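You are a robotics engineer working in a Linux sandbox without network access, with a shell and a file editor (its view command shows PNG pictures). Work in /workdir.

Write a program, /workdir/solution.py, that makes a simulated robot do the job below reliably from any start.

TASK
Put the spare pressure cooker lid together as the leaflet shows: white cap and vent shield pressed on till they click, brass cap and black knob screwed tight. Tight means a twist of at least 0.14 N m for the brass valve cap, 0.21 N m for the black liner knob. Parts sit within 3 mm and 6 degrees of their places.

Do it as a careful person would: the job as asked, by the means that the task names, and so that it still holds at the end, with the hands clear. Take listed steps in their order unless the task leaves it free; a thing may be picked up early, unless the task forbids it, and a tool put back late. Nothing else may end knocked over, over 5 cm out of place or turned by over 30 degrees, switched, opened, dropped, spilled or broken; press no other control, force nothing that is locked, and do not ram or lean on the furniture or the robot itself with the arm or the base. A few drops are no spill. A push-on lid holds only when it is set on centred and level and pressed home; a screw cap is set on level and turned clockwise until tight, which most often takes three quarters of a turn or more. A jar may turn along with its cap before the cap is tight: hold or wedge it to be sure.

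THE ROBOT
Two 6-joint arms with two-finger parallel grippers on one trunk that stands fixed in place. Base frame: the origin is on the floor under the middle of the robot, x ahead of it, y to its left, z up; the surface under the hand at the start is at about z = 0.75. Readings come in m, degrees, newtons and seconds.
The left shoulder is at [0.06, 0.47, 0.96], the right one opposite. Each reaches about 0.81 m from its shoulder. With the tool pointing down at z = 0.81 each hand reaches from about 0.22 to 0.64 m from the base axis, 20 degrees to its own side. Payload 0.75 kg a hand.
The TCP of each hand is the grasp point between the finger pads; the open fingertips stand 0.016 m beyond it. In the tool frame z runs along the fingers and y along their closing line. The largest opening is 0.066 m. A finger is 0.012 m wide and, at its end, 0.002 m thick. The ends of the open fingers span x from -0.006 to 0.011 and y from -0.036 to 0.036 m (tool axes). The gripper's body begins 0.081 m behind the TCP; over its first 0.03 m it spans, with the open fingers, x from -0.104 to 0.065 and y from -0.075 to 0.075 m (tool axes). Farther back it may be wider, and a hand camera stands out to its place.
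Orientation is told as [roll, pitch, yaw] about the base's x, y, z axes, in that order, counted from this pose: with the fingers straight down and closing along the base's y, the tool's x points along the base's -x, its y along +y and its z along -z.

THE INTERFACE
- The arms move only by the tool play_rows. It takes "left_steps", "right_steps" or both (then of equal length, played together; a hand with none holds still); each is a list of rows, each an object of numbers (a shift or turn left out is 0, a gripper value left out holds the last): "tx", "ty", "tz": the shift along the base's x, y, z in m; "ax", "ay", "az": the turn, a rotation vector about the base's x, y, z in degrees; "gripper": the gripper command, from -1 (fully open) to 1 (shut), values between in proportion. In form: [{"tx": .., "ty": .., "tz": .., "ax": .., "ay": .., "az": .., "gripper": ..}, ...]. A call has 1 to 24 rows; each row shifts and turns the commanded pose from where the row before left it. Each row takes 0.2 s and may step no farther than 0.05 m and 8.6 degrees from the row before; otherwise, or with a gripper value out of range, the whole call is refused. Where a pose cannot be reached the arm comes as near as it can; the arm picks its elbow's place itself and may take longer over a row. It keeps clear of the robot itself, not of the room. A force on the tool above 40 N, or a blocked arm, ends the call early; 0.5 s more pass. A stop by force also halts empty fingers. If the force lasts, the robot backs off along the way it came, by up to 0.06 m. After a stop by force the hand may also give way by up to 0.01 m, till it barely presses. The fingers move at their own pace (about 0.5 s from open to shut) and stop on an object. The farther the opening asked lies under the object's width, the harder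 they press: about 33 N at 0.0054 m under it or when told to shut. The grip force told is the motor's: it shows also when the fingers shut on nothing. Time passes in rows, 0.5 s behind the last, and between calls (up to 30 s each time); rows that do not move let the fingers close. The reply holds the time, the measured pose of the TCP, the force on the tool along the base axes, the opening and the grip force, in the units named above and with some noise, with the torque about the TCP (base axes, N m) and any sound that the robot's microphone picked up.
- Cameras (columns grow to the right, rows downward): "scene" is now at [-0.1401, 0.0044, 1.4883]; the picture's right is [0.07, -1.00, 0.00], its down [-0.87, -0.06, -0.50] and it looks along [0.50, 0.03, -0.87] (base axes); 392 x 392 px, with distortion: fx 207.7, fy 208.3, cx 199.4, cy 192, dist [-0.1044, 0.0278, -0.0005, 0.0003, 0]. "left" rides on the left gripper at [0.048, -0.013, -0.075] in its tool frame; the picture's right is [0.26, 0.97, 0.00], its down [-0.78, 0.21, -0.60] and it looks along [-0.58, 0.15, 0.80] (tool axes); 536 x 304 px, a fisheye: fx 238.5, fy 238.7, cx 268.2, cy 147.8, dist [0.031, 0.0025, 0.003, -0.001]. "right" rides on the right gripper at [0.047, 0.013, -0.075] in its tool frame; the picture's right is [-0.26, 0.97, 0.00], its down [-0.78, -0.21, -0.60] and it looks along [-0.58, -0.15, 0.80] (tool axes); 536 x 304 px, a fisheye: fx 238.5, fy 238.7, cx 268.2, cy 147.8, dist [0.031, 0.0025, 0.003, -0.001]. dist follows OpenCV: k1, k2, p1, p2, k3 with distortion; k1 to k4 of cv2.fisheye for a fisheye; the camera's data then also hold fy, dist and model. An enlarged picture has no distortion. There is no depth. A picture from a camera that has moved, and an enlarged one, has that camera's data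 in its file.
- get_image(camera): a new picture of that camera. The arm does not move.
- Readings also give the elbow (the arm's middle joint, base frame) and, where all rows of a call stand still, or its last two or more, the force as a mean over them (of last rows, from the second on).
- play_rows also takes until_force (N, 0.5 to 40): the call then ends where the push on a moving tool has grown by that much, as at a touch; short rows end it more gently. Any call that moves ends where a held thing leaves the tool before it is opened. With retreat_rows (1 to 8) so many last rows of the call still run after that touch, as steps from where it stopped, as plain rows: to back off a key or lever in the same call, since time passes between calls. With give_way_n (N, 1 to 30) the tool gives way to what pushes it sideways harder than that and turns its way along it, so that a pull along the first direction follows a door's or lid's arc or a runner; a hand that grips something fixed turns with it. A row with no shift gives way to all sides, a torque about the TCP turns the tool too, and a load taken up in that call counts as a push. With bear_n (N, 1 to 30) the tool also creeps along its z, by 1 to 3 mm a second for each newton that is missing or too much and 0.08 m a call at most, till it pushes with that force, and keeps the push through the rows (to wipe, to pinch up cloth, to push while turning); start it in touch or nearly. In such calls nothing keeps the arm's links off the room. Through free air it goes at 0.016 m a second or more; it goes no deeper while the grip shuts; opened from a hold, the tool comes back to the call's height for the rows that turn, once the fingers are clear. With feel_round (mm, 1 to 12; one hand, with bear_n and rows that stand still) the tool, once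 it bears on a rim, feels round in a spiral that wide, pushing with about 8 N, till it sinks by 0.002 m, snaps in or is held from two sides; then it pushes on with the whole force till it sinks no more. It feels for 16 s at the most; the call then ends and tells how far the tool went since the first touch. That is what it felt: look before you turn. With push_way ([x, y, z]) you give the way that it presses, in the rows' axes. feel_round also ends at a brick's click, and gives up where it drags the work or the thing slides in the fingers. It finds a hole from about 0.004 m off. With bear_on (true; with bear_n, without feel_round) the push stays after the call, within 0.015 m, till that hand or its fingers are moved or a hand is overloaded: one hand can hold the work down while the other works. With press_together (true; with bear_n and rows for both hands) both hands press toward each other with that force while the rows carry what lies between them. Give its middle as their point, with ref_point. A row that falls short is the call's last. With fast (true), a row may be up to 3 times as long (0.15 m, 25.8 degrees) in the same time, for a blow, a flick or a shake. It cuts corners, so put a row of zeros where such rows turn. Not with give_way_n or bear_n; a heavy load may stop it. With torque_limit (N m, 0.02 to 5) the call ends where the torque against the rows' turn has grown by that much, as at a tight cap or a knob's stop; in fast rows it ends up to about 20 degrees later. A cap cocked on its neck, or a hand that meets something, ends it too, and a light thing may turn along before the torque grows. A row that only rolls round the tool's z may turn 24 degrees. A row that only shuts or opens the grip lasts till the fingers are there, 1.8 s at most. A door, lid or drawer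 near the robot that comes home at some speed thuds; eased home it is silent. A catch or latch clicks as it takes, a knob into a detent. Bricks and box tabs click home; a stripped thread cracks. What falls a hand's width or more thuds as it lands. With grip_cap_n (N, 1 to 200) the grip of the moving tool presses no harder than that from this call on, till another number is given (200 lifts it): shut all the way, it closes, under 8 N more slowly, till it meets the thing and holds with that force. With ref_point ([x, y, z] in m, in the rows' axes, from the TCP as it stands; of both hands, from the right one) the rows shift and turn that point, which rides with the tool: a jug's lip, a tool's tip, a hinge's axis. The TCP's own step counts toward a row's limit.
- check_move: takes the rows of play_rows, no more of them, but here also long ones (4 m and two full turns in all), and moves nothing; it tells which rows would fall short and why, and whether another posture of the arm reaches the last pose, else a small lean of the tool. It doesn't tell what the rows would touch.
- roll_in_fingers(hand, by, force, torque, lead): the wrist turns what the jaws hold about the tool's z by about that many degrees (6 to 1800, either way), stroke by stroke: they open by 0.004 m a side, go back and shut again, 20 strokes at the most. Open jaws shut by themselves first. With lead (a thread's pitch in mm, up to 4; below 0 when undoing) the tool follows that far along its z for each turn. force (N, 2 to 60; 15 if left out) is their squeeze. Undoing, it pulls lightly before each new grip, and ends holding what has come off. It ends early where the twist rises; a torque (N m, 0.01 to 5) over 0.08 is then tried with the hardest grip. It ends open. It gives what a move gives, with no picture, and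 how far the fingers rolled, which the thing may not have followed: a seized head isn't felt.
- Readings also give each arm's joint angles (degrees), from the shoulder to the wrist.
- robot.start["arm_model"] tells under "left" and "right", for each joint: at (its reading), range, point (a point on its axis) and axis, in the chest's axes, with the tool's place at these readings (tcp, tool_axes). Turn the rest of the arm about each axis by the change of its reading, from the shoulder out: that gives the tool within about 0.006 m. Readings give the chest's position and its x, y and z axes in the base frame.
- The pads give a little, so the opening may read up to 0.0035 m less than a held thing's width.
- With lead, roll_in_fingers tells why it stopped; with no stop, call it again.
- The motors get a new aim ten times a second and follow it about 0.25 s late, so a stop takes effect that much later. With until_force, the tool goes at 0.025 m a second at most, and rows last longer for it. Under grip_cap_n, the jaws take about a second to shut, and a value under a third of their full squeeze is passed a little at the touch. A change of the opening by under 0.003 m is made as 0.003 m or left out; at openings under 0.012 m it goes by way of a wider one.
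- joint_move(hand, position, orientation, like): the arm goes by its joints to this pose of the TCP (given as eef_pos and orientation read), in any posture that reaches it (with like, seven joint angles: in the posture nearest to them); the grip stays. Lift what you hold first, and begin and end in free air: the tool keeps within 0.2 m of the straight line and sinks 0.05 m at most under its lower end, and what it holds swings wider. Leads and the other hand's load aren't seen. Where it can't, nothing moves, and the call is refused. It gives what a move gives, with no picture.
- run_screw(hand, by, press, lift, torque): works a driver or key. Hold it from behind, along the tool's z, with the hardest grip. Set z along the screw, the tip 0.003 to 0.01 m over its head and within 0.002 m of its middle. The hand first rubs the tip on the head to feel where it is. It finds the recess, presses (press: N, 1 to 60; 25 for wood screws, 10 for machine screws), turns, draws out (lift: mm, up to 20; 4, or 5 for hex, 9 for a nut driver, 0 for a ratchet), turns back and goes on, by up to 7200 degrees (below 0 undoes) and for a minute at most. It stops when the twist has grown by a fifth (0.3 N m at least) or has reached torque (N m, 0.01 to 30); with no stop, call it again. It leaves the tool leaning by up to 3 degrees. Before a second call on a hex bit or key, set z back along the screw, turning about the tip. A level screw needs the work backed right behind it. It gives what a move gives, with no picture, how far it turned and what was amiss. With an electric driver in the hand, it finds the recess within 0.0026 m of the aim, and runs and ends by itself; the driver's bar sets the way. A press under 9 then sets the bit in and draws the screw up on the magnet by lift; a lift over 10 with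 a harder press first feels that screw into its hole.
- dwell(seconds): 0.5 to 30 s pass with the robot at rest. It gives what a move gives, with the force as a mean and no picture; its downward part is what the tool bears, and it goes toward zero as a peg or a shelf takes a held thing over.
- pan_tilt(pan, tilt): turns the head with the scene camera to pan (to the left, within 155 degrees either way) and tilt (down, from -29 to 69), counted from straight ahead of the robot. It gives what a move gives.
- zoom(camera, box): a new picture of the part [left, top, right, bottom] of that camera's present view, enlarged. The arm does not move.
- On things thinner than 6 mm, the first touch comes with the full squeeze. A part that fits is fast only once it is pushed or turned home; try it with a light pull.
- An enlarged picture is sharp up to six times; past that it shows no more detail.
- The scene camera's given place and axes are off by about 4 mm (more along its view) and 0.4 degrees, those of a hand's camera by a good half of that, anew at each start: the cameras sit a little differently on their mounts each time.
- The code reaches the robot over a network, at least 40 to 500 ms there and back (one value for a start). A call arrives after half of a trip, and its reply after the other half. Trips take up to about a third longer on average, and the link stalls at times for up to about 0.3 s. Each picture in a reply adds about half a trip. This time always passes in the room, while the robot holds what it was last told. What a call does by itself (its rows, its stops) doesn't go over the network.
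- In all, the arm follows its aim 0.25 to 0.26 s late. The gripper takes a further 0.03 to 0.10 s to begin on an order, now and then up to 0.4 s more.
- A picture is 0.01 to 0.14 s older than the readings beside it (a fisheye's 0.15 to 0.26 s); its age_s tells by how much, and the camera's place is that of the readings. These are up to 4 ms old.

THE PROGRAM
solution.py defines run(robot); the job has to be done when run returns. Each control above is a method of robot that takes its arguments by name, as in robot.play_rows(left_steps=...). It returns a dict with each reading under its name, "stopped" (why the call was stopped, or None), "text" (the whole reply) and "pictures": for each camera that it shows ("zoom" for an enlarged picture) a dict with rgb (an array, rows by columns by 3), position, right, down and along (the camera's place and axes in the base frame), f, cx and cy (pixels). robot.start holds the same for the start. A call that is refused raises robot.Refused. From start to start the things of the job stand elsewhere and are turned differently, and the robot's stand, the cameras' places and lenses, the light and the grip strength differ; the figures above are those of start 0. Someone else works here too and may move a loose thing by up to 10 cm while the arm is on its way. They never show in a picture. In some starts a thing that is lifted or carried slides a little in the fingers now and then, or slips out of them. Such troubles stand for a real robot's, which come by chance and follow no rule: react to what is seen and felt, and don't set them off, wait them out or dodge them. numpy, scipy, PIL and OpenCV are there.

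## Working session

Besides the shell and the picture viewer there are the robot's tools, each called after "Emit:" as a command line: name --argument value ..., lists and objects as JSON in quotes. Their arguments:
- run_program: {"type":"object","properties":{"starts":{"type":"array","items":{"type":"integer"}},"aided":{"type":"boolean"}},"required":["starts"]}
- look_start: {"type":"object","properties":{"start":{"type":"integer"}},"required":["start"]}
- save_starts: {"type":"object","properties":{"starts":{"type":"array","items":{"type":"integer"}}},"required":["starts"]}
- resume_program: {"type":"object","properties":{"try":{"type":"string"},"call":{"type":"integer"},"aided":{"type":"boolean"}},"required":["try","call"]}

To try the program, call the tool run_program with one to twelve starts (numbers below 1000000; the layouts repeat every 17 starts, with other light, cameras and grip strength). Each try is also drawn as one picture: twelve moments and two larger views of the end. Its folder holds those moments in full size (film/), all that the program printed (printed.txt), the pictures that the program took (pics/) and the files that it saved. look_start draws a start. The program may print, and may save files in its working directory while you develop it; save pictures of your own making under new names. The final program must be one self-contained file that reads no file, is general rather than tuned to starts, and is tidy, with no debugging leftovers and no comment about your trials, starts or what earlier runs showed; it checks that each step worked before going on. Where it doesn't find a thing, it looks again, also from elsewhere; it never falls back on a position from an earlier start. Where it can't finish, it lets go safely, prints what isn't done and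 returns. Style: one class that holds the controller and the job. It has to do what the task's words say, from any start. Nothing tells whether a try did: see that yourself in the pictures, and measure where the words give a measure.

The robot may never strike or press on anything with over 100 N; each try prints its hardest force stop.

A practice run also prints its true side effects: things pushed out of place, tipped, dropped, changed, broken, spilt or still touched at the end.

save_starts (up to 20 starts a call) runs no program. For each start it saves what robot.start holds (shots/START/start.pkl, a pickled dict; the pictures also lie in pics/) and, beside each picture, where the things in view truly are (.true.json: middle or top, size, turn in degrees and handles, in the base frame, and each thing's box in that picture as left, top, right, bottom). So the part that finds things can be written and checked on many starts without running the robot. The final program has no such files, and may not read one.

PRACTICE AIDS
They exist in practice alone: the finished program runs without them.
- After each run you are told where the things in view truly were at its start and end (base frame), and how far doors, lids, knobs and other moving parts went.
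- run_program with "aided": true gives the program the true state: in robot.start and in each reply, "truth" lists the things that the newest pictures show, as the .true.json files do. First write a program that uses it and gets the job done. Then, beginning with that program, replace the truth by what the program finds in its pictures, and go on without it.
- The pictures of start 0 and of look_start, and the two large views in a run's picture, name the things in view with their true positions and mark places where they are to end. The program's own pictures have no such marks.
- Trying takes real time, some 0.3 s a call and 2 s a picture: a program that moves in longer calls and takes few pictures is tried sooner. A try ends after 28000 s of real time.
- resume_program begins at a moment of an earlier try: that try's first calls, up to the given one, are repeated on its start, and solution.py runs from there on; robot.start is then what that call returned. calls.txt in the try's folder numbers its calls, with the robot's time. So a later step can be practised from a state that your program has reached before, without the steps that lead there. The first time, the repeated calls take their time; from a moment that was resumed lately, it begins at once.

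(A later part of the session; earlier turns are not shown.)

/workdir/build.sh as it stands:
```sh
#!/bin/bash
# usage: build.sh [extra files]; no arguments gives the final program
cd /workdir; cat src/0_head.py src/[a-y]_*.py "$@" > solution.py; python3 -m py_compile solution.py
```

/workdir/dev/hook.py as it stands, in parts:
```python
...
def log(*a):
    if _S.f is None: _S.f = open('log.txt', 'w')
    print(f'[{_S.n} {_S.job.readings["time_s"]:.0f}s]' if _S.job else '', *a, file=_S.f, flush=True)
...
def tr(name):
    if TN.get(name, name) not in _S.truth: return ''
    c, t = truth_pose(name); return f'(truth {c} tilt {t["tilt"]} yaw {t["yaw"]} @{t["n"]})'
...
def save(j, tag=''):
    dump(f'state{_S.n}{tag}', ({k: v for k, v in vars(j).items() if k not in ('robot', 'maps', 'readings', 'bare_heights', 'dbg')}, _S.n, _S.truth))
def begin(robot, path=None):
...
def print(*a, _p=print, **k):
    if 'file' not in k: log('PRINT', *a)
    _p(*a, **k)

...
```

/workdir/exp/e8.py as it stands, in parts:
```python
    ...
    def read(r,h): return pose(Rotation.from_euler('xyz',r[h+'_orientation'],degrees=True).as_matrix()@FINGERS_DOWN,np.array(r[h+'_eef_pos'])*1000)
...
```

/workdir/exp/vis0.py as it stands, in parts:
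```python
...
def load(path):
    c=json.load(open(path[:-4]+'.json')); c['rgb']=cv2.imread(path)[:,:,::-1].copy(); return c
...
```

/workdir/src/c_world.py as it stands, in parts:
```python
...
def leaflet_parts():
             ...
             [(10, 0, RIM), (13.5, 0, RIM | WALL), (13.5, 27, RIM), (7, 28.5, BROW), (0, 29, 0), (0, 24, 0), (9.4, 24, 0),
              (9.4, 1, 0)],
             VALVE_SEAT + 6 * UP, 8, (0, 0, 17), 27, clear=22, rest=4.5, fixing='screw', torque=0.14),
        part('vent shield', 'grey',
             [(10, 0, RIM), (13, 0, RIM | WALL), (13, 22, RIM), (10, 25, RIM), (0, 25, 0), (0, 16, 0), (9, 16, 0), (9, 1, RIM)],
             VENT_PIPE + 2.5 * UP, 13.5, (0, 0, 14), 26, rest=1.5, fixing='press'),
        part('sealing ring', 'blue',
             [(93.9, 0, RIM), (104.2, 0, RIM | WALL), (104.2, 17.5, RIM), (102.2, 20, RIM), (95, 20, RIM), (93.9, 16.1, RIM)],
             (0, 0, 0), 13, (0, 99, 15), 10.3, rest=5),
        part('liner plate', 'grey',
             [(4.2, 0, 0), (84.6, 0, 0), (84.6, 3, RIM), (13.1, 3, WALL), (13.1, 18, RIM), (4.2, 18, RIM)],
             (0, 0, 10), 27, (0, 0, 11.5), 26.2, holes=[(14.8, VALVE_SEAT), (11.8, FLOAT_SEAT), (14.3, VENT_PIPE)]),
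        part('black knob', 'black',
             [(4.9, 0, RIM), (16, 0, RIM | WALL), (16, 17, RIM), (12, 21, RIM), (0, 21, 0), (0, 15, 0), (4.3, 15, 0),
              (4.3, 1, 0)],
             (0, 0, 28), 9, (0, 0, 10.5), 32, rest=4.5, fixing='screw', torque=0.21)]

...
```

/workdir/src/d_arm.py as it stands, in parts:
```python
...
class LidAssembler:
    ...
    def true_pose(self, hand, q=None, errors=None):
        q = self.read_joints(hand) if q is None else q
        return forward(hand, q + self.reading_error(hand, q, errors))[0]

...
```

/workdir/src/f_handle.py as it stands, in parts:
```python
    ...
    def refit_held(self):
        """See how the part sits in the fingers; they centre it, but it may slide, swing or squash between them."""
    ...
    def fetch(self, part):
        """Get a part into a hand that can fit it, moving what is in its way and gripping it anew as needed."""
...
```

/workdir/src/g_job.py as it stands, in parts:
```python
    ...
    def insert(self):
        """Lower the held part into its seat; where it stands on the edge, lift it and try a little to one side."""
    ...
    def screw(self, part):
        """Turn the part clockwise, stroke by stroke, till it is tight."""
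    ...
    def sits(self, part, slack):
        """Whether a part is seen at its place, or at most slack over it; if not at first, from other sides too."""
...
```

```bash
cd /workdir && cat src/f_handle.py dev/hook.py exp/e16.py
```

```text
    # Taking and putting

    def stages(self, part):
        """Free poses on the table or the board at which a part can be put down and gripped anew."""
        ways = [turn(2, yaw) for yaw in SPINS[::4]] if part.keyed else [np.eye(3)]
        ways += attitudes((90,), 12) if lean(part.T) > 60 * DEG and not part.large else []
        places = [(x, y) for x in ((275, 500) if part.large else (255, 320)) for y in range(-360, 361, 60 if part.large else 90)]
        poses = []
        for at in np.array(places + [part.T[:2, 3]] * part.large, float):
            level = self.level_at(np.r_[at, 0])
            round_it = [at + (part.radius + (0 if part.large else 20)) * share * np.array([np.cos(a), np.sin(a)])
                        for a in SPINS for share in np.linspace(0, 1, 12)]
            heights = self.maps[9][cells(np.array(round_it))]
            if heights.max() < level + 1 and level < LID_FLOOR and (heights > level - 1).mean() > 0.8:
                poses += [laid(part, R, at, level) for R in ways]
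        return poses

    def plan(self, part, aside=False):
        """The first move on the cheapest way to the part's place, if need be by way of a stage; None if there is no way."""
        self.map_heights(without=part)
        pitch, holds = grasps(part)
        poses = [squared_up(part, part.T), self.seat(part)]
        costs = [grasp_costs(self.maps, part, T) for T in poses]
        for hand, failed in part.failed_grasps:
            likeness = ((poses[0] @ holds)[..., :3, :3] * failed[:3, :3]).sum((-1, -2))
            costs[0][HANDS.index(hand)] += 1.5 * (likeness > 2.7)
        costs[1] += np.where(pitch > -1 * DEG, ((pitch - 25 * DEG) / (30 * DEG)) ** 2, 0.7 if part.large else np.inf)[:, None]

        def brief(cost):
            return cost if part.keyed else cost.min(-1, keepdims=True)

        if aside or not (brief(costs[0]) + brief(costs[1])).min() < 1.5:
            stages = self.stages(part)
            poses += stages
            costs += [grasp_costs(self.maps, part, T) for T in stages]
        table = np.array([brief(cost).ravel() for cost in costs])
        onward = np.array([1.5 + (row + table).min(1) for row in table])
        to_go = np.where(np.arange(len(poses)) == 1, 0, np.inf)
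        for _ in range(3):
            to_go[2:] = (onward[2:] + to_go).min(1, initial=np.inf)
        to_go[1] = np.inf if aside else 0
        goal = int(np.argmin(onward[0] + to_go))
        if not np.isfinite(onward[0, goal] + to_go[goal]):
            return None
        side, kind, spin = np.unravel_index(np.argmin(table[0] + table[goal]), brief(costs[0]).shape)
        spins = (spin, spin) if part.keyed else (costs[0][side, kind].argmin(), costs[goal][side, kind].argmin())
        grasp = pose(inv(part.T[:3, :3]) @ poses[0][:3, :3]) @ holds[kind, spins[0]]
        return SimpleNamespace(hand=HANDS[side], grasp=grasp, last=goal == 1,
                               goal=poses[goal] @ holds[kind, spins[1]] @ inv(grasp))

    def in_the_way(self, part, gap):
        """The nearest other loose part, if it comes closer to a part than a gap."""
        outline_of = {other.name: apply(other.T, other.hull)[:, :2] for other in self.loose_parts() if other.T is not None}
        own = outline_of.pop(part.name)
        gaps = {name: norm(points[:, None] - own, axis=2).min() for name, points in outline_of.items()}
        name = min(gaps, key=gaps.get, default=None)
        return next((other for other in self.parts if other.name == name and gaps[name] < gap), None)

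    def refit_loose(self, hand, part):
        """Look once more at a part that the hand is about to take."""
        views = self.hand_views(hand, apply(part.T, np.vstack([part.hull + d for d in ball(0, 12)])), part.large)
        if part.large:
            fit = align(views, part.shape, part.T, [4, 4, 3, 0.7 * DEG, 0.7 * DEG, 3 * DEG], part.middle, windows=(12, 8, 5, 3, 2))
        else:
            fit = search(views[0], part, [part.T], 5, [4, 4, 3, 1.5 * DEG, 1.5 * DEG, 6 * DEG])[0]
        self.dbg = views, fit
        if fit.score < 0.35:
            raise RuntimeError(f'the {part.name} is no longer where it was')
        part.T = fit.T

    def refit_held(self):
        """See how the part sits in the fingers; they centre it, but it may slide, swing or squash between them."""
        held, part, known = self.held, self.held.part, inv(self.held.grasp)
        points = apply(self.true_pose(held.hand) @ known, np.vstack([part.hull + d for d in ball(0, 5)]))
        views = self.hand_views(held.hand, points, part.large)
        for view in views:
            view.T = inv(view.tool) @ view.T
        views, pivot = [shrunk(view, 6 / scale(view, PAD)) for view in views], apply(held.grasp, PAD)
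        squash = (self.opening(held.hand) + 1.4) / part.width
        forms = [np.eye(4)] + [np.diag([1, squash, 1, 1])] * (squash < 0.9 and not part.large)

        def best_of(steps, spread):
            fits = []
            for form in forms:
                for x, z, swung in steps:
                    start = form @ moved(known, np.r_[x, 0, z, 0, swung * DEG, 0], pivot)
                    fits.append(align(views, part.shape, start, spread, pivot, form @ known, (8, 5, 3, 2, 2)))
                    fits[-1].T = inv(form) @ fits[-1].T
            return max(fits, key=lambda fit: fit.score)

        swung = 3 if part.large else 8
        fit = best_of([(0, 0, 0), (2, 0, 0), (-2, 0, 0), (0, 2, 0), (0, -2, 0), (0, 4, 0), (0, 0, swung), (0, 0, -swung)],
                      [1.5, 0.4, 1.5, 1.5 * DEG, 4.5 * DEG, 1.5 * DEG])
        if fit.score < 0.45:
            steps = [(x, z, k * swung) for x in (-6, -3, 0, 3, 6) for z in (-3, 0, 3, 6) for k in (-3, -1.5, 0, 1.5, 3)]
            fit = max(fit, best_of(steps, [6, 0.4, 6, 2 * DEG, 25 * DEG, 2 * DEG]), key=lambda fit: fit.score)
        self.dbg = views, fit
        if fit.score < 0.25:
            raise RuntimeError(f'the {part.name} does not show between the fingers')
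        held.grasp = inv(pose(Rotation.from_matrix(fit.T[:3, :3]).as_matrix(), fit.T[:3, 3]))

    def refit_lid(self, hand, bearing=None):
        """Look at the lid, past what the hand holds and a part that it bears but that is not yet fitted."""
        held, shape, spread = self.held, self.lid_shape(), [8, 8, 4, 1 * DEG, 1 * DEG, 5 * DEG]
        views = self.hand_views(hand, apply(self.lid, ball(0, 110) * (1, 1, 0.2)), held and held.part.large)
        for view in views:
            if held:
                hide_skin(view, apply(view.tool @ inv(held.grasp), held.part.skin))
        if bearing:
            shape += [SimpleNamespace(**{**vars(b), 'profile': b.profile * (1, 1, 0)})
                      for b in set_at(bearing.shape, bearing.place + bearing.rest / 2 * UP)]
        small = [shrunk(view, 1.2 * norm(self.lid[:3, 3] - view.T[:3, 3]) / view.f) for view in views]
        starts = [self.lid, align(small, shape, self.lid, spread, windows=(8, 5, 3)).T,
                  slid_level(small[0], shape, self.lid, (0, 0, 0), 10)[1]]
        fit = max((align(views, shape, T, spread, prior=self.lid, windows=(5, 3, 2, 2)) for T in starts),
                  key=lambda fit: fit.score)
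        if fit.score < 0.48:   # it slides and turns easily
            starts = [slid_level(small[0], shape, self.lid @ pose(turn(2, yaw * DEG)), (0, 0, 0), 40)
                      for yaw in range(-40, 41, 4)]
            for _, T in sorted(starts, key=lambda start: -start[0])[:4]:
                T = align(small, shape, T, spread, windows=(8, 5, 3)).T
                fit = max(fit, align(views, shape, T, spread, windows=(5, 3, 2, 2)), key=lambda fit: fit.score)
        self.dbg = views, fit, shape
        if fit.score < 0.35:
            raise RuntimeError('the lid is not where it was')
        self.lid = fit.T
        return views[0]

    def grip(self, part, hand, grasp):
        """Shut the fingers on a part near a planned grasp; they draw it to their middle."""
        width = self.fingers(hand, 0)
        if not part.width - 8 < width < part.width + 2:
            self.fingers(hand, part.width + 2 * LEAST_GAP)
            raise RuntimeError(f'the fingers shut to {width:.1f} mm on the {part.name}')
        step, closing = difference(inv(part.T) @ self.true_pose(hand), grasp, PAD), grasp[:3, 1]
        grasp = moved(grasp, np.r_[step[:3] - closing * (step[:3] @ closing), closing * (step[3:] @ closing)], PAD)
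        self.held = SimpleNamespace(hand=hand, part=part, grasp=grasp, seated=False)

    def reach_for(self, part, hand, grasp):
        """Bring the open fingers round a part, looking at it on the way, and grip it."""
        self.map_heights(without=part)
        self.fingers(hand, widest_opening(self.maps, part, squared_up(part, part.T) @ grasp))
        self.map_heights()
        self.go(hand, backed_off(part.T @ grasp, 32))
        self.anchor(hand)
        self.map_heights(without=part)
        self.refit_loose(hand, part)
        self.line(hand, backed_off(part.T @ grasp, 12), 5)
        self.refit_loose(hand, part)
        part.failed_grasps.append((hand, part.T @ grasp))
        self.settle(hand, backed_off(part.T @ grasp, 10), within=1.5)
        self.line(hand, part.T @ grasp, 3)
        if norm(self.settle(hand, part.T @ grasp, within=0.8)[:3]) > 2.5:
            raise RuntimeError(f'the fingers do not get round the {part.name}')
        self.grip(part, hand, grasp)

    def take(self, part, hand, grasp):
        self.reach_for(part, hand, grasp)
        self.line(hand, shift(z=15) @ self.true_pose(hand), 4)
        self.refit_held()
        part.failed_grasps.pop()

    def open_fingers(self):
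        """Let go of the held part where it is; returns the hand."""
        held, self.held = self.held, None
        tool = self.true_pose(held.hand)
        held.part.T = tool @ inv(held.grasp)
        self.fingers(held.hand, widest_opening(self.maps, held.part, tool))
        return held.hand

    def let_go(self):
        hand = self.open_fingers()
        self.line(hand, backed_off(self.true_pose(hand), 28), 5)

    def carry(self, poses, height):
        """Carry the held part to a height over the handiest of some poses, choosing anew if it slid on the way."""
        held = self.held
        for _ in range(3):
            grasp = held.grasp
            costs = holding_costs(self.maps, held.part, held.hand, poses @ grasp)
            if not np.isfinite(costs.min()):
                break
            goal = poses[np.argmin(costs)]
            self.go(held.hand, shift(z=height) @ goal @ grasp)
            self.anchor(held.hand)
            self.refit_held()
            slid = difference(inv(held.grasp), inv(grasp), held.part.grip)
            if norm(slid[:3]) < 2.5 and norm(slid[3:]) < 5 * DEG:
                return goal
        raise RuntimeError(f'the {held.part.name} sits badly in the fingers')

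    def lower(self, T, height, push=0.0):
        """One step of the held part toward a height over a pose; returns the height that it has reached."""
        held = self.held
        error = self.nudge(held.hand, shift(z=height) @ T @ held.grasp, inv(held.grasp)[:3, 3], -push * UP, learn=False)
        return height - error[2]

    def put_down(self, poses):
        """Set the held part down at one of some poses on the table or the board."""
        held, T = self.held, self.carry(poses, 12)
        self.line(held.hand, shift(z=3) @ T @ held.grasp, 3)
        self.settle(held.hand, shift(z=3) @ T @ held.grasp, apply(inv(held.grasp), held.part.middle), 1.2)
        for height in (0, -2, -4):
            if self.lower(T, height) > height + 1.8 and height:
                break
        self.let_go()

    def fetch(self, part):
        """Get a part into a hand that can fit it, moving what is in its way and gripping it anew as needed."""
        for _ in range(7):
            self.locate(part)
            move, moving = self.plan(part), part
            other = self.in_the_way(part, 5 if move else 50)
            if other and (not move or part.radius < other.radius < 50):
                self.locate(other)
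                aside = self.plan(other, aside=True)
                move, moving = (aside, other) if aside else (move, part)
            if not move:
                break
            self.take(moving, move.hand, move.grasp)
            if move.last:
                return
            self.put_down(move.goal[None])
        raise RuntimeError(f'no hand can bring the {part.name} to its place')


# ---- development hooks
import pickle, time, traceback
np.set_printoptions(precision=2, suppress=True, linewidth=200)
_LOG = []; _S = SimpleNamespace(job=None, n=0, truth={}, f=None, data=[], t0=time.time())
def log(*a):
    if _S.f is None: _S.f = open('log.txt', 'w')
    print(f'[{_S.n} {_S.job.readings["time_s"]:.0f}s]' if _S.job else '', *a, file=_S.f, flush=True)
def slim(v): return SimpleNamespace(**{k: x for k, x in vars(v).items() if k not in ('gx', 'gy', 'smooth', 'maps')})
def fat(v):
    w = make_view(v.rgb, v.f, v.centre, v.T); vars(w).update(vars(v)); return w
def dump(name, obj): pickle.dump(obj, open(name + '.pkl', 'wb'))
def overlay(view, items, z=1):
    im = cv2.resize(view.rgb[:, :, ::-1], None, fx=z, fy=z, interpolation=cv2.INTER_CUBIC).copy()
    for c in cv2.findContours(view.hidden.copy(), cv2.RETR_LIST, cv2.CHAIN_APPROX_SIMPLE)[0]: cv2.polylines(im, [(c * z).astype(np.int32)], True, (255, 160, 0), 1)
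    for (shape, T), col in zip(items, [(255, 0, 255), (0, 255, 255), (255, 255, 0), (0, 0, 255)] * 9):
        uv = traced(view, shape, T, 5 / z / scale(view, T[:3, 3]))[1]
        for u in uv[in_picture(view, uv)]: cv2.circle(im, tuple(np.round(((u + .5) * z - .5) * 8).astype(int)), 7, col, -1, cv2.LINE_AA, 3)
    return im
def snap(tag, view, items, text=''):
    im = overlay(view, items); cv2.putText(im, f'{_S.n} {tag} {text}', (3, 14), 0, .5, (0, 0, 0), 3); cv2.putText(im, f'{_S.n} {tag} {text}', (3, 14), 0, .5, (0, 255, 255), 1)
    cv2.imwrite(f'v{_S.n:04d}_{tag}.jpg', im)
def desc(T): return f'{np.round(T[:3, 3], 1)} lean {lean(T) / DEG:.1f} az {np.arctan2(T[1, 2], T[0, 2]) / DEG:.0f} yaw {np.arctan2(T[1, 0], T[0, 0]) / DEG:.1f}'
def wrap_method(name, after=None, before=None):
    old = getattr(LidAssembler, name, None)
    if old is None: return
    def new(self, *a, **k):
        _S.job = self
        if before: before(self, *a, **k)
        r = old(self, *a, **k)
        if after: after(self, r, *a, **k)
        return r
    setattr(LidAssembler, name, new)
def _call(self, r, control, **k):
    _S.n += 1
    for t in r.get('truth') or []: _S.truth[t['name']] = dict(t, n=_S.n)
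    if r.get('stopped'): log('STOPPED', control, r['stopped'])
    known = ('time_s', 'left_', 'right_', 'chest', 'head pan', 'truth')
    extra = [l for l in r['text'].splitlines() if l.strip() and not l.startswith(known) and 'joints allow' not in l]
    if extra and control not in ('zoom', 'get_image'): log('TEXT', control, ' | '.join(extra)[:400])
wrap_method('call', _call)
TN=dict(zip(['red float','white cap','plunger','brass cap','vent shield','sealing ring','liner plate','black knob'],['red float','white float cap','safety valve plunger','brass valve cap','vent shield','blue sealing ring','aluminum liner plate','black liner knob']))
DU = np.r_[1, 1, 1, DEG, DEG, DEG]
def truth_pose(name):
    t = _S.truth[TN.get(name, name)]; return np.array(t['centre']) * 1000, t
def tr(name):
    if TN.get(name, name) not in _S.truth: return ''
    c, t = truth_pose(name); return f'(truth {c} tilt {t["tilt"]} yaw {t["yaw"]} @{t["n"]})'
def _view(s, r, *a, **k): _S.view = r
wrap_method('hand_view', _view)
wrap_method('sight_lid', lambda s, r, view, doubt: log('lid', round(r.score, 2), desc(r.T)) if r.score < .5 else 0)
wrap_method('calibrate_mount', lambda s, r, h: log('mount', h, r) if not r else 0)
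wrap_method('calibrate', lambda s, r: log('calib', desc(s.lid), tr('spare cooker lid'), *[s.arms[h].errors / DEG for h in HANDS], s.gains))
wrap_method('find_small', lambda s, r, wanted, *a: log('leads', [(p.name, [(round(float(f.score), 2), apply(f.T, p.middle).round()) for f in p.leads[:2]]) for p in wanted]))
wrap_method('inspect', lambda s, r, p, lead: (log('inspect', p.name, r, *((apply(p.T, p.middle).round(1), f'lean {lean(p.T)/DEG:.1f}') if r else ()), tr(p.name)), snap('insp', _S.view, [(p.shape, p.T if r else lead)], p.name)))
def _plan(s, r, p, **k):
    if r is None: return log('PLAN none', p.name)
    h, g, T, last = r.hand, r.grasp, r.goal, r.last
    log('PLAN', p.name, h, 'last' if last else 'stage', f'pitch {np.arctan2(np.hypot(*g[:2, 2]), -g[2, 2]) / DEG * -np.sign(g[2, 0]):.0f}', 'q pick', (joints(h, p.T @ g) / DEG).round(), 'put', (joints(h, T @ g) / DEG).round(), desc(T))
wrap_method('plan', _plan)
def _pre(s, *a, **k): _S.old = SimpleNamespace(lid=s.lid, grasp=s.held.grasp if s.held else None)
wrap_method('settle', lambda s, r, h, *a, **k: log(f' settle {_S.n - _S.n0}x', r / DU), lambda s, *a, **k: setattr(_S, 'n0', _S.n))
wrap_method('fingers', lambda s, r, h, o: log(f' fingers {o:.1f} -> {r:.1f} F {s.readings[h + "_grip_force"]}'))
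def forces(s, h): return f'F {np.array(s.readings[h + "_contact_force"])} M {np.array(s.readings[h + "_moment"])}'
def _lower(s, r, T, depth, force=0):
    h = s.held.hand; log(f' lower to {depth:.1f} push {force:.0f} -> {r:.1f}', (difference(s.true_pose(h) @ inv(s.held.grasp), T) / DU).round(1), forces(s, h))
wrap_method('lower', _lower)

def save(j, tag=''):
    dump(f'state{_S.n}{tag}', ({k: v for k, v in vars(j).items() if k not in ('robot', 'maps', 'readings', 'bare_heights', 'dbg')}, _S.n, _S.truth))
def begin(robot, path=None):
    if path is None:
        j = LidAssembler(robot); _S.job = j
        for t in robot.start.get('truth') or []: _S.truth[t['name']] = dict(t, n=0)
        return j
    j = LidAssembler.__new__(LidAssembler); _S.job = j
    state, _S.n, _S.truth = pickle.load(open(path, 'rb')); vars(j).update(state)
    for p, q in zip(j.parts, leaflet_parts()):
        vars(p).update({k: v for k, v in vars(q).items() if k not in vars(p) or k not in ('T', 'fitted', 'fastened', 'leads', 'failed_grasps')})
    j.robot, j.readings = robot, dict(robot.start); j.bare_heights = workstation(j.board); j.map_heights(without=j.held.part if j.held else None)
    return j

def _hop(s, r, p, h):
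    v, fit, pts, off = s.dbg; log(f'SITS {p.name} {r:.1f} score {fit.score:.2f} col {colour_match(v, p, fit.T):.2f}', (off / DU).round(1), tr(p.name), tr('spare cooker lid')); snap('sits', v, [(pts, fit.T)], f'{r:.1f} {fit.score:.2f}')
wrap_method('height_over_place', _hop)
wrap_method('twist', lambda s, r, p, push: log(f'TWIST {r[0] / DEG:.0f} {r[1]} push {push}', forces(s, s.held.hand), 'q', (s.read_joints(s.held.hand) / DEG).round(), 'before', tr(p.name), tr('spare cooker lid')))
wrap_method('fit', lambda s, r, p: (log('FITTED', p.name, f'real {time.time() - _S.t0:.0f}'), save(s)))
wrap_method('recover', None, lambda s: log('RECOVER'))
def print(*a, _p=print, **k):
    if 'file' not in k: log('PRINT', *a)
    _p(*a, **k)

def snaps(tag, views, items, text=''):
    ims = [overlay(v, items) for v in views]; h = max(len(i) for i in ims)
    im = np.hstack([cv2.resize(i, (h, h)) for i in ims])
    for c, w in (((0, 0, 0), 3), ((0, 255, 255), 1)): cv2.putText(im, f'{_S.n} {tag} {text}', (3, 34), 0, .6, c, w)
    cv2.imwrite(f'v{_S.n:04d}_{tag}.jpg', im)
def wrap_always(name, after):
    old = getattr(LidAssembler, name)
    def new(s, *a, **k):
        was = SimpleNamespace(lid=s.lid, grasp=s.held.grasp if s.held else None, T={p.name: p.T for p in s.parts}); s.dbg = None
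        try: return old(s, *a, **k)
        finally:
            if s.dbg is not None: after(s, was, s.dbg[0], s.dbg[1], *a, **k)
    setattr(LidAssembler, name, new)
wrap_always('refit_loose', lambda s, was, vs, f, h, p: (log(f' loose {f.score:.2f}', difference(f.T, was.T[p.name], p.middle) / DU), snaps('loose', vs, [(p.shape, f.T)], f'{p.name} {f.score:.2f}')))
wrap_always('refit_held', lambda s, was, vs, f: (log(f' held {f.score:.2f}', difference(inv(s.held.grasp), inv(was.grasp), s.held.part.grip) / DU), snaps('held', vs, [(s.held.part.shape, f.T)], f'{f.score:.2f}')))
wrap_always('refit_lid', lambda s, was, vs, f, *a: (log(f' lidfit {f.score:.2f}', difference(f.T, was.lid) / DU), snaps('lid', vs, [(s.dbg[2], f.T)], f'{f.score:.2f}')))
def run(robot):
    j=begin(robot,'/workdir/runs/026_start51/state433.pkl')
    try:
        for p in j.parts[5:]: j.fit(p)
    except Exception: log(traceback.format_exc())
```

```bash
cd /workdir/runs/027_start51 && ls | head -120 | tr '\n' ' '; echo; cat printed.txt | tail -20; ls film; sed -n 60,95p log.txt | cut -c1-200
```

```text
calls.txt film film.png log.txt pics printed.txt solution.py state482.pkl state570.pkl v0435_insp.jpg v0441_loose.jpg v0444_loose.jpg v0450_held.jpg v0455_held.jpg v0457_lid.jpg v0465_held.jpg v0467_lid.jpg v0480_lid.jpg v0480_sits.jpg v0482_lid.jpg v0482_sits.jpg v0485_insp.jpg v0490_loose.jpg v0493_loose.jpg v0500_held.jpg v0505_held.jpg v0514_insp.jpg v0522_loose.jpg v0525_loose.jpg v0531_held.jpg v0536_held.jpg v0538_lid.jpg v0544_held.jpg v0546_lid.jpg v0570_lid.jpg v0570_sits.jpg v0577_insp.jpg v0582_loose.jpg v0584_loose.jpg v0589_held.jpg v0593_held.jpg v0594_lid.jpg v0596_held.jpg v0597_lid.jpg v0610_held.jpg v0611_lid.jpg v0617_held.jpg v0618_lid.jpg v0624_held.jpg v0625_lid.jpg v0638_held.jpg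 v0639_lid.jpg v0652_held.jpg v0653_lid.jpg 
black knob: the black knob does not go into its seat
00_423s.png
01_470s.png
02_523s.png
03_556s.png
04_618s.png
05_690s.png
06_767s.png
07_852s.png
08_948s.png
09_998s.png
10_1108s.png
11_1179s.png
[559 1008s]  lower to 16.0 push 0 -> 16.7 [ 0.3  0.3 16.7  0.2 -0.1  0.1] F [-6.9  6.9  0.3] M [ 0.09 -0.03 -0.02]
[560 1010s]  lower to 13.5 push 0 -> 14.7 [ 0.5  0.7 14.7 -0.  -0.2  0.2] F [ 2.3 -0.6  1.8] M [0.09 0.2  0.1 ]
[561 1011s]  lower to 11.0 push 0 -> 10.6 [-0.1  0.8 10.6  0.1 -0.  -0. ] F [-5.4  6.5 -0.7] M [-0.1  -0.13 -0.08]
[562 1013s]  lower to 8.5 push 0 -> 10.0 [ 0.7 -0.1 10.  -0.2 -0.2  0.1] F [-2.5  2.4  0.9] M [-0.08 -0.15 -0.1 ]
[563 1014s]  lower to 6.0 push 0 -> 4.9 [-0.   0.9  4.9 -0.1 -0.1  0.3] F [-0.7  1.2  0.8] M [0.02 0.15 0.07]
[564 1016s]  lower to 3.5 push 0 -> 3.3 [ 0.5 -0.1  3.3  0.1 -0.1 -0.2] F [-6.4  7.8 -0.2] M [-0.05 -0.16 -0.09]
[565 1017s]  lower to 1.0 push 0 -> 2.3 [ 0.3 -0.2  2.3  0.   0.1  0.1] F [-4.   5.8  0.3] M [0.08 0.06 0.05]
[566 1018s]  lower to -1.5 push 0 -> -1.3 [ 0.   0.7 -1.3 -0.1  0.   0.2] F [ 2.9 -2.6  2. ] M [0.14 0.16 0.07]
[567 1020s]  fingers 42.2 -> 42.0 F 0.1
[570 1025s]  lidfit 0.42 [ 1.68  0.25 -0.76  0.15 -1.41  0.41]
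[570 1025s] SITS liner plate -0.3 score 0.70 col 1.00 [-1.1 -0.1 -0.3 -0.4  1.   0. ] (truth [523.  37. 815.] tilt 0 yaw -95.0 @570) (truth [524.  37. 797.] tilt 0 yaw -95.0 @570)
[570 1025s] FITTED liner plate real 768
[577 1050s] inspect black knob True [ 368.4 -380.7  762.4] lean 0.2 (truth [ 366. -382.  760.] tilt 0 yaw -46.0 @577)
[577 1050s] PLAN black knob right last pitch 35 q pick [ 37.  27. 125. -47.  49. 143.] put [47. 54. 51.  0. 40. -1.] [527.4  35.5 829.8] lean 0.9 az -170 yaw 115.6
[578 1052s]  fingers 48.0 -> 48.0 F 0.1
[582 1063s]  loose 0.65 [ 0.15 -2.34  0.19  0.15  0.11  0.  ]
[584 1065s]  loose 0.65 [-0.11  0.01  0.38 -0.04 -0.01 -0.  ]
[585 1067s]  settle 1x [ 0.89 -0.56  0.91 -0.08 -0.09  0.24]
[586 1069s]  settle 0x [-0.42  0.16 -0.52  0.1  -0.02  0.14]
[587 1070s]  fingers 0.0 -> 30.7 F 32.3
[589 1072s]  held 0.61 [-0.51  0.    0.32  0.    0.03 -0.  ]
[593 1081s]  held 0.68 [ 0.16 -0.   -0.02 -0.01  0.07  0.01]
[594 1081s]  lidfit 0.47 [-1.41  0.19 -0.16 -0.53  0.88 -0.05]
[595 1085s]  settle 0x [ 0.63 -0.39  0.85  0.04 -0.19  0.02]
[596 1085s]  held 0.68 [ 0.   -0.   -0.01 -0.01  0.01  0.  ]
[597 1085s]  lidfit 0.48 [ 0.15  0.15  0.12 -0.01 -0.02 -0.  ]
[604 1096s]  settle 7x [ 0.26  0.31 -0.06  0.18  0.09  0.24]
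[605 1098s]  lower to 3.5 push 0 -> 2.5 [-0.  -0.3  2.5 -0.1  0.2 -0.7] F [-1.4 -1.9  2.4] M [-0.1   0.29 -0.01]
[606 1099s]  lower to 1.0 push 0 -> 2.4 [ 0.1 -0.2  2.4 -0.   0.2 -0.7] F [ -7.7 -10.    4. ] M [0.2  0.   0.03]
[607 1101s]  lower to -1.5 push 0 -> 2.4 [ 0.4 -0.1  2.4  0.1  0.1 -0.4] F [ -9.1 -10.    7.6] M [ 0.13 -0.04 -0.03]
[608 1102s]  lower to -4.0 push 0 -> 2.4 [ 0.5  0.   2.4  0.1  0.1 -0.3] F [-7.3 -7.9  9.5] M [-0.2   0.3  -0.07]
[610 1104s]  held 0.68 [-0.02 -0.   -0.03  0.07 -0.42 -0.05]
[611 1104s]  lidfit 0.48 [-0.86 -0.83 -0.37 -0.    0.01  0.11]
[612 1106s]  settle 1x [ 0.07 -0.28 -0.03  0.15  0.11 -0.1 ]
[613 1108s]  lower to 3.5 push 0 -> 5.8 [ 0.2  0.9  5.8  0.3 -0.3 -0.2] F [12.4 14.1 -3.3] M [-0.12  0.13 -0.03]
[614 1109s]  lower to 1.0 push 0 -> 3.0 [ 0.3 -0.2  3.   0.2 -0.  -0.7] F [ -9.8 -11.1   1.7] M [ 0.25 -0.13 -0.03]
```

```bash
cd /workdir/runs/027_start51 && python3 ../../mont.py /workdir/tmp/m.jpg 3 0.8 v0597_lid.jpg v0596_held.jpg v0570_lid.jpg v0570_sits.jpg v0653_lid.jpg film/11_1179s.png; cat /workdir/mont.py; python3 - <<'E'
import json,glob
for f in sorted(glob.glob('/workdir/shots/*/pics/000_scene*.true.json'))[:1]:
    for t in json.load(open(f)) if isinstance(json.load(open(f)),list) else json.load(open(f)).get('things',[]): print(t)
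E
```

```text
import sys, cv2, numpy as np
def mont(files, out, cols=2, scale=1.0):
    ims=[cv2.imread(f) if isinstance(f,str) else f for f in files]
    ims=[cv2.resize(i,None,fx=scale,fy=scale,interpolation=cv2.INTER_CUBIC) for i in ims]
    h=max(i.shape[0] for i in ims); w=max(i.shape[1] for i in ims)
    rows=(len(ims)+cols-1)//cols
    M=np.zeros((rows*h,cols*w,3),np.uint8)
    for k,i in enumerate(ims):
        r,c=divmod(k,cols); M[r*h:r*h+i.shape[0],c*w:c*w+i.shape[1]]=i
        if isinstance(files[k],str): cv2.putText(M,files[k].split('/')[-1][:-4],(c*w+2,r*h+12),0,0.4,(0,255,255),1)
    cv2.imwrite(out,M)
if __name__=='__main__':
    mont(sys.argv[4:], sys.argv[1], int(sys.argv[2]), float(sys.argv[3]))
{'name': 'red float', 'centre': [0.37, 0.121, 0.762], 'size': [0.012, 0.012, 0.024], 'yaw': -53.0, 'tilt': 0, 'foot_top_z': [0.75, 0.774]}
{'name': 'safety valve plunger', 'centre': [0.347, -0.219, 0.763], 'size': [0.01, 0.01, 0.026], 'yaw': -154.0, 'tilt': 0, 'foot_top_z': [0.75, 0.776]}
{'name': 'blue sealing ring', 'centre': [0.603, 0.408, 0.772], 'size': [0.208, 0.208, 0.02], 'yaw': 79.0, 'tilt': 0, 'foot_top_z': [0.762, 0.782], 'box': [106, 111, 149, 145]}
{'name': 'aluminum liner plate', 'centre': [0.648, -0.308, 0.771], 'size': [0.17, 0.17, 0.018], 'yaw': -8.0, 'tilt': 0, 'foot_top_z': [0.762, 0.78], 'box': [259, 118, 291, 143]}
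{'name': 'white float cap', 'centre': [0.395, 0.038, 0.769], 'size': [0.02, 0.02, 0.015], 'yaw': 148.0, 'tilt': 0, 'foot_top_z': [0.762, 0.777]}
{'name': 'brass valve cap', 'centre': [0.456, -0.164, 0.776], 'size': [0.027, 0.027, 0.029], 'yaw': 66.0, 'tilt': 0, 'foot_top_z': [0.762, 0.791], 'box': [243, 152, 250, 161]}
{'name': 'vent shield', 'centre': [0.347, -0.237, 0.762], 'size': [0.026, 0.026, 0.025], 'yaw': 35.0, 'tilt': 180, 'foot_top_z': [0.75, 0.775], 'box': [261, 176, 268, 184]}
{'name': 'black liner knob', 'centre': [0.366, -0.382, 0.76], 'size': [0.032, 0.032, 0.021], 'yaw': -46.0, 'tilt': 0, 'foot_top_z': [0.75, 0.771], 'box': [293, 175, 301, 183]}
{'name': 'spare cooker lid', 'centre': [0.538, 0.03, 0.797], 'size': [0.224, 0.224, 0.071], 'yaw': -90.0, 'tilt': 0, 'foot_top_z': [0.762, 0.833], 'box': [178, 117, 229, 156]}
{'name': 'green prep board', 'centre': [0.563, 0.03, 0.762], 'size': [0.84, 0.34, 0.024], 'yaw': -90.0, 'tilt': 0, 'foot_top_z': [0.75, 0.774], 'box': [108, 112, 298, 175]}
```

View /workdir/tmp/m.jpg

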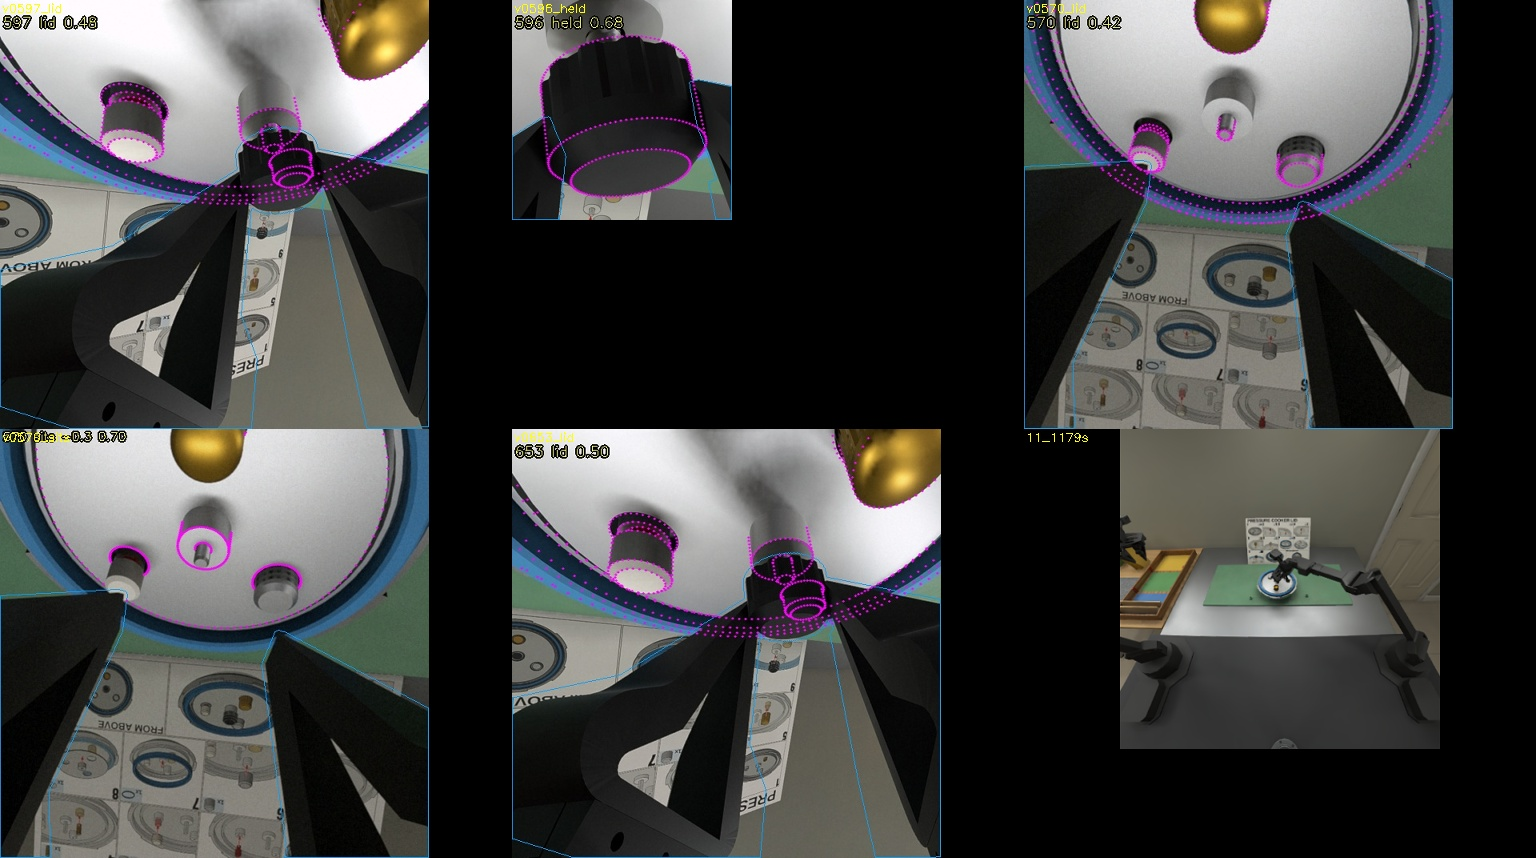

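```bash
cd /workdir && cp -r src src_bak3 && python3 - <<'E'
import re
p='src/c_world.py'; s=open(p).read()
s=s.replace("(0, 0, 0), 13, (0, 99, 15), 10.3, rest=5)","(0, 0, 2), 11, (0, 99, 15), 10.3, rest=3)")
open(p,'w').write(s)
E
cat > exp/e17.py <<'E'
def run(robot):
    j=begin(robot,'/workdir/runs/027_start51/state570.pkl')
    p=j.parts[7]; p.rest=7; p.entry=12
    try:
        j.fetch(p); j.insert()
        j.refit_held(); log('RESTS', tr(p.name), j.true_pose(j.held.hand) @ inv(j.held.grasp), j.lid); save(j)
        j.screw(p)
        j.sits(p,0); save(j)
    except Exception: log(traceback.format_exc())
E
./build.sh dev/hook.py exp/e17.py
```

```text
(no output)
```

Emit:
resume_program --try "027_start51" --call 570 --aided true

```text
start 51: the program ran to its end; ended at 1484 s after 236 calls; force stops 0; side effects: relid knob is still touched; picture: runs/028_start51/film.png
truly, at the start (base frame, m): red float middle [0.37, 0.121, 0.762], turned -53.0 degrees; safety valve plunger middle [0.347, -0.219, 0.763], turned -154.0 degrees; blue sealing ring middle [0.603, 0.408, 0.772], turned 79.0 degrees; aluminum liner plate middle [0.648, -0.308, 0.771], turned -8.0 degrees; white float cap middle [0.395, 0.038, 0.769], turned 148.0 degrees; brass valve cap middle [0.456, -0.164, 0.776], turned 66.0 degrees; vent shield middle [0.347, -0.237, 0.762], turned 35.0 degrees; black liner knob middle [0.366, -0.382, 0.76], turned -46.0 degrees; spare cooker lid middle [0.538, 0.03, 0.797], turned -90.0 degrees; green prep board middle [0.563, 0.03, 0.762], turned -90.0 degrees
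truly, at the end (base frame, m): red float middle [0.534, 0.017, 0.811], turned -77.0 degrees; blue sealing ring middle [0.502, 0.062, 0.808], turned 14.0 degrees; aluminum liner plate middle [0.502, 0.062, 0.815], turned -85.0 degrees; white float cap middle [0.534, 0.017, 0.823], turned 170.0 degrees; brass valve cap middle [0.45, 0.059, 0.817], turned 21.0 degrees; vent shield middle [0.531, 0.107, 0.811], turned -63.0 degrees; black liner knob middle [0.502, 0.061, 0.836], turned 66.0 degrees; spare cooker lid middle [0.502, 0.061, 0.797], turned -87.0 degrees; green prep board middle [0.563, 0.031, 0.762], turned -90.0 degrees; cooker lid leaflet middle [0.838, 0.03, 0.883], turned -90.0 degrees
```

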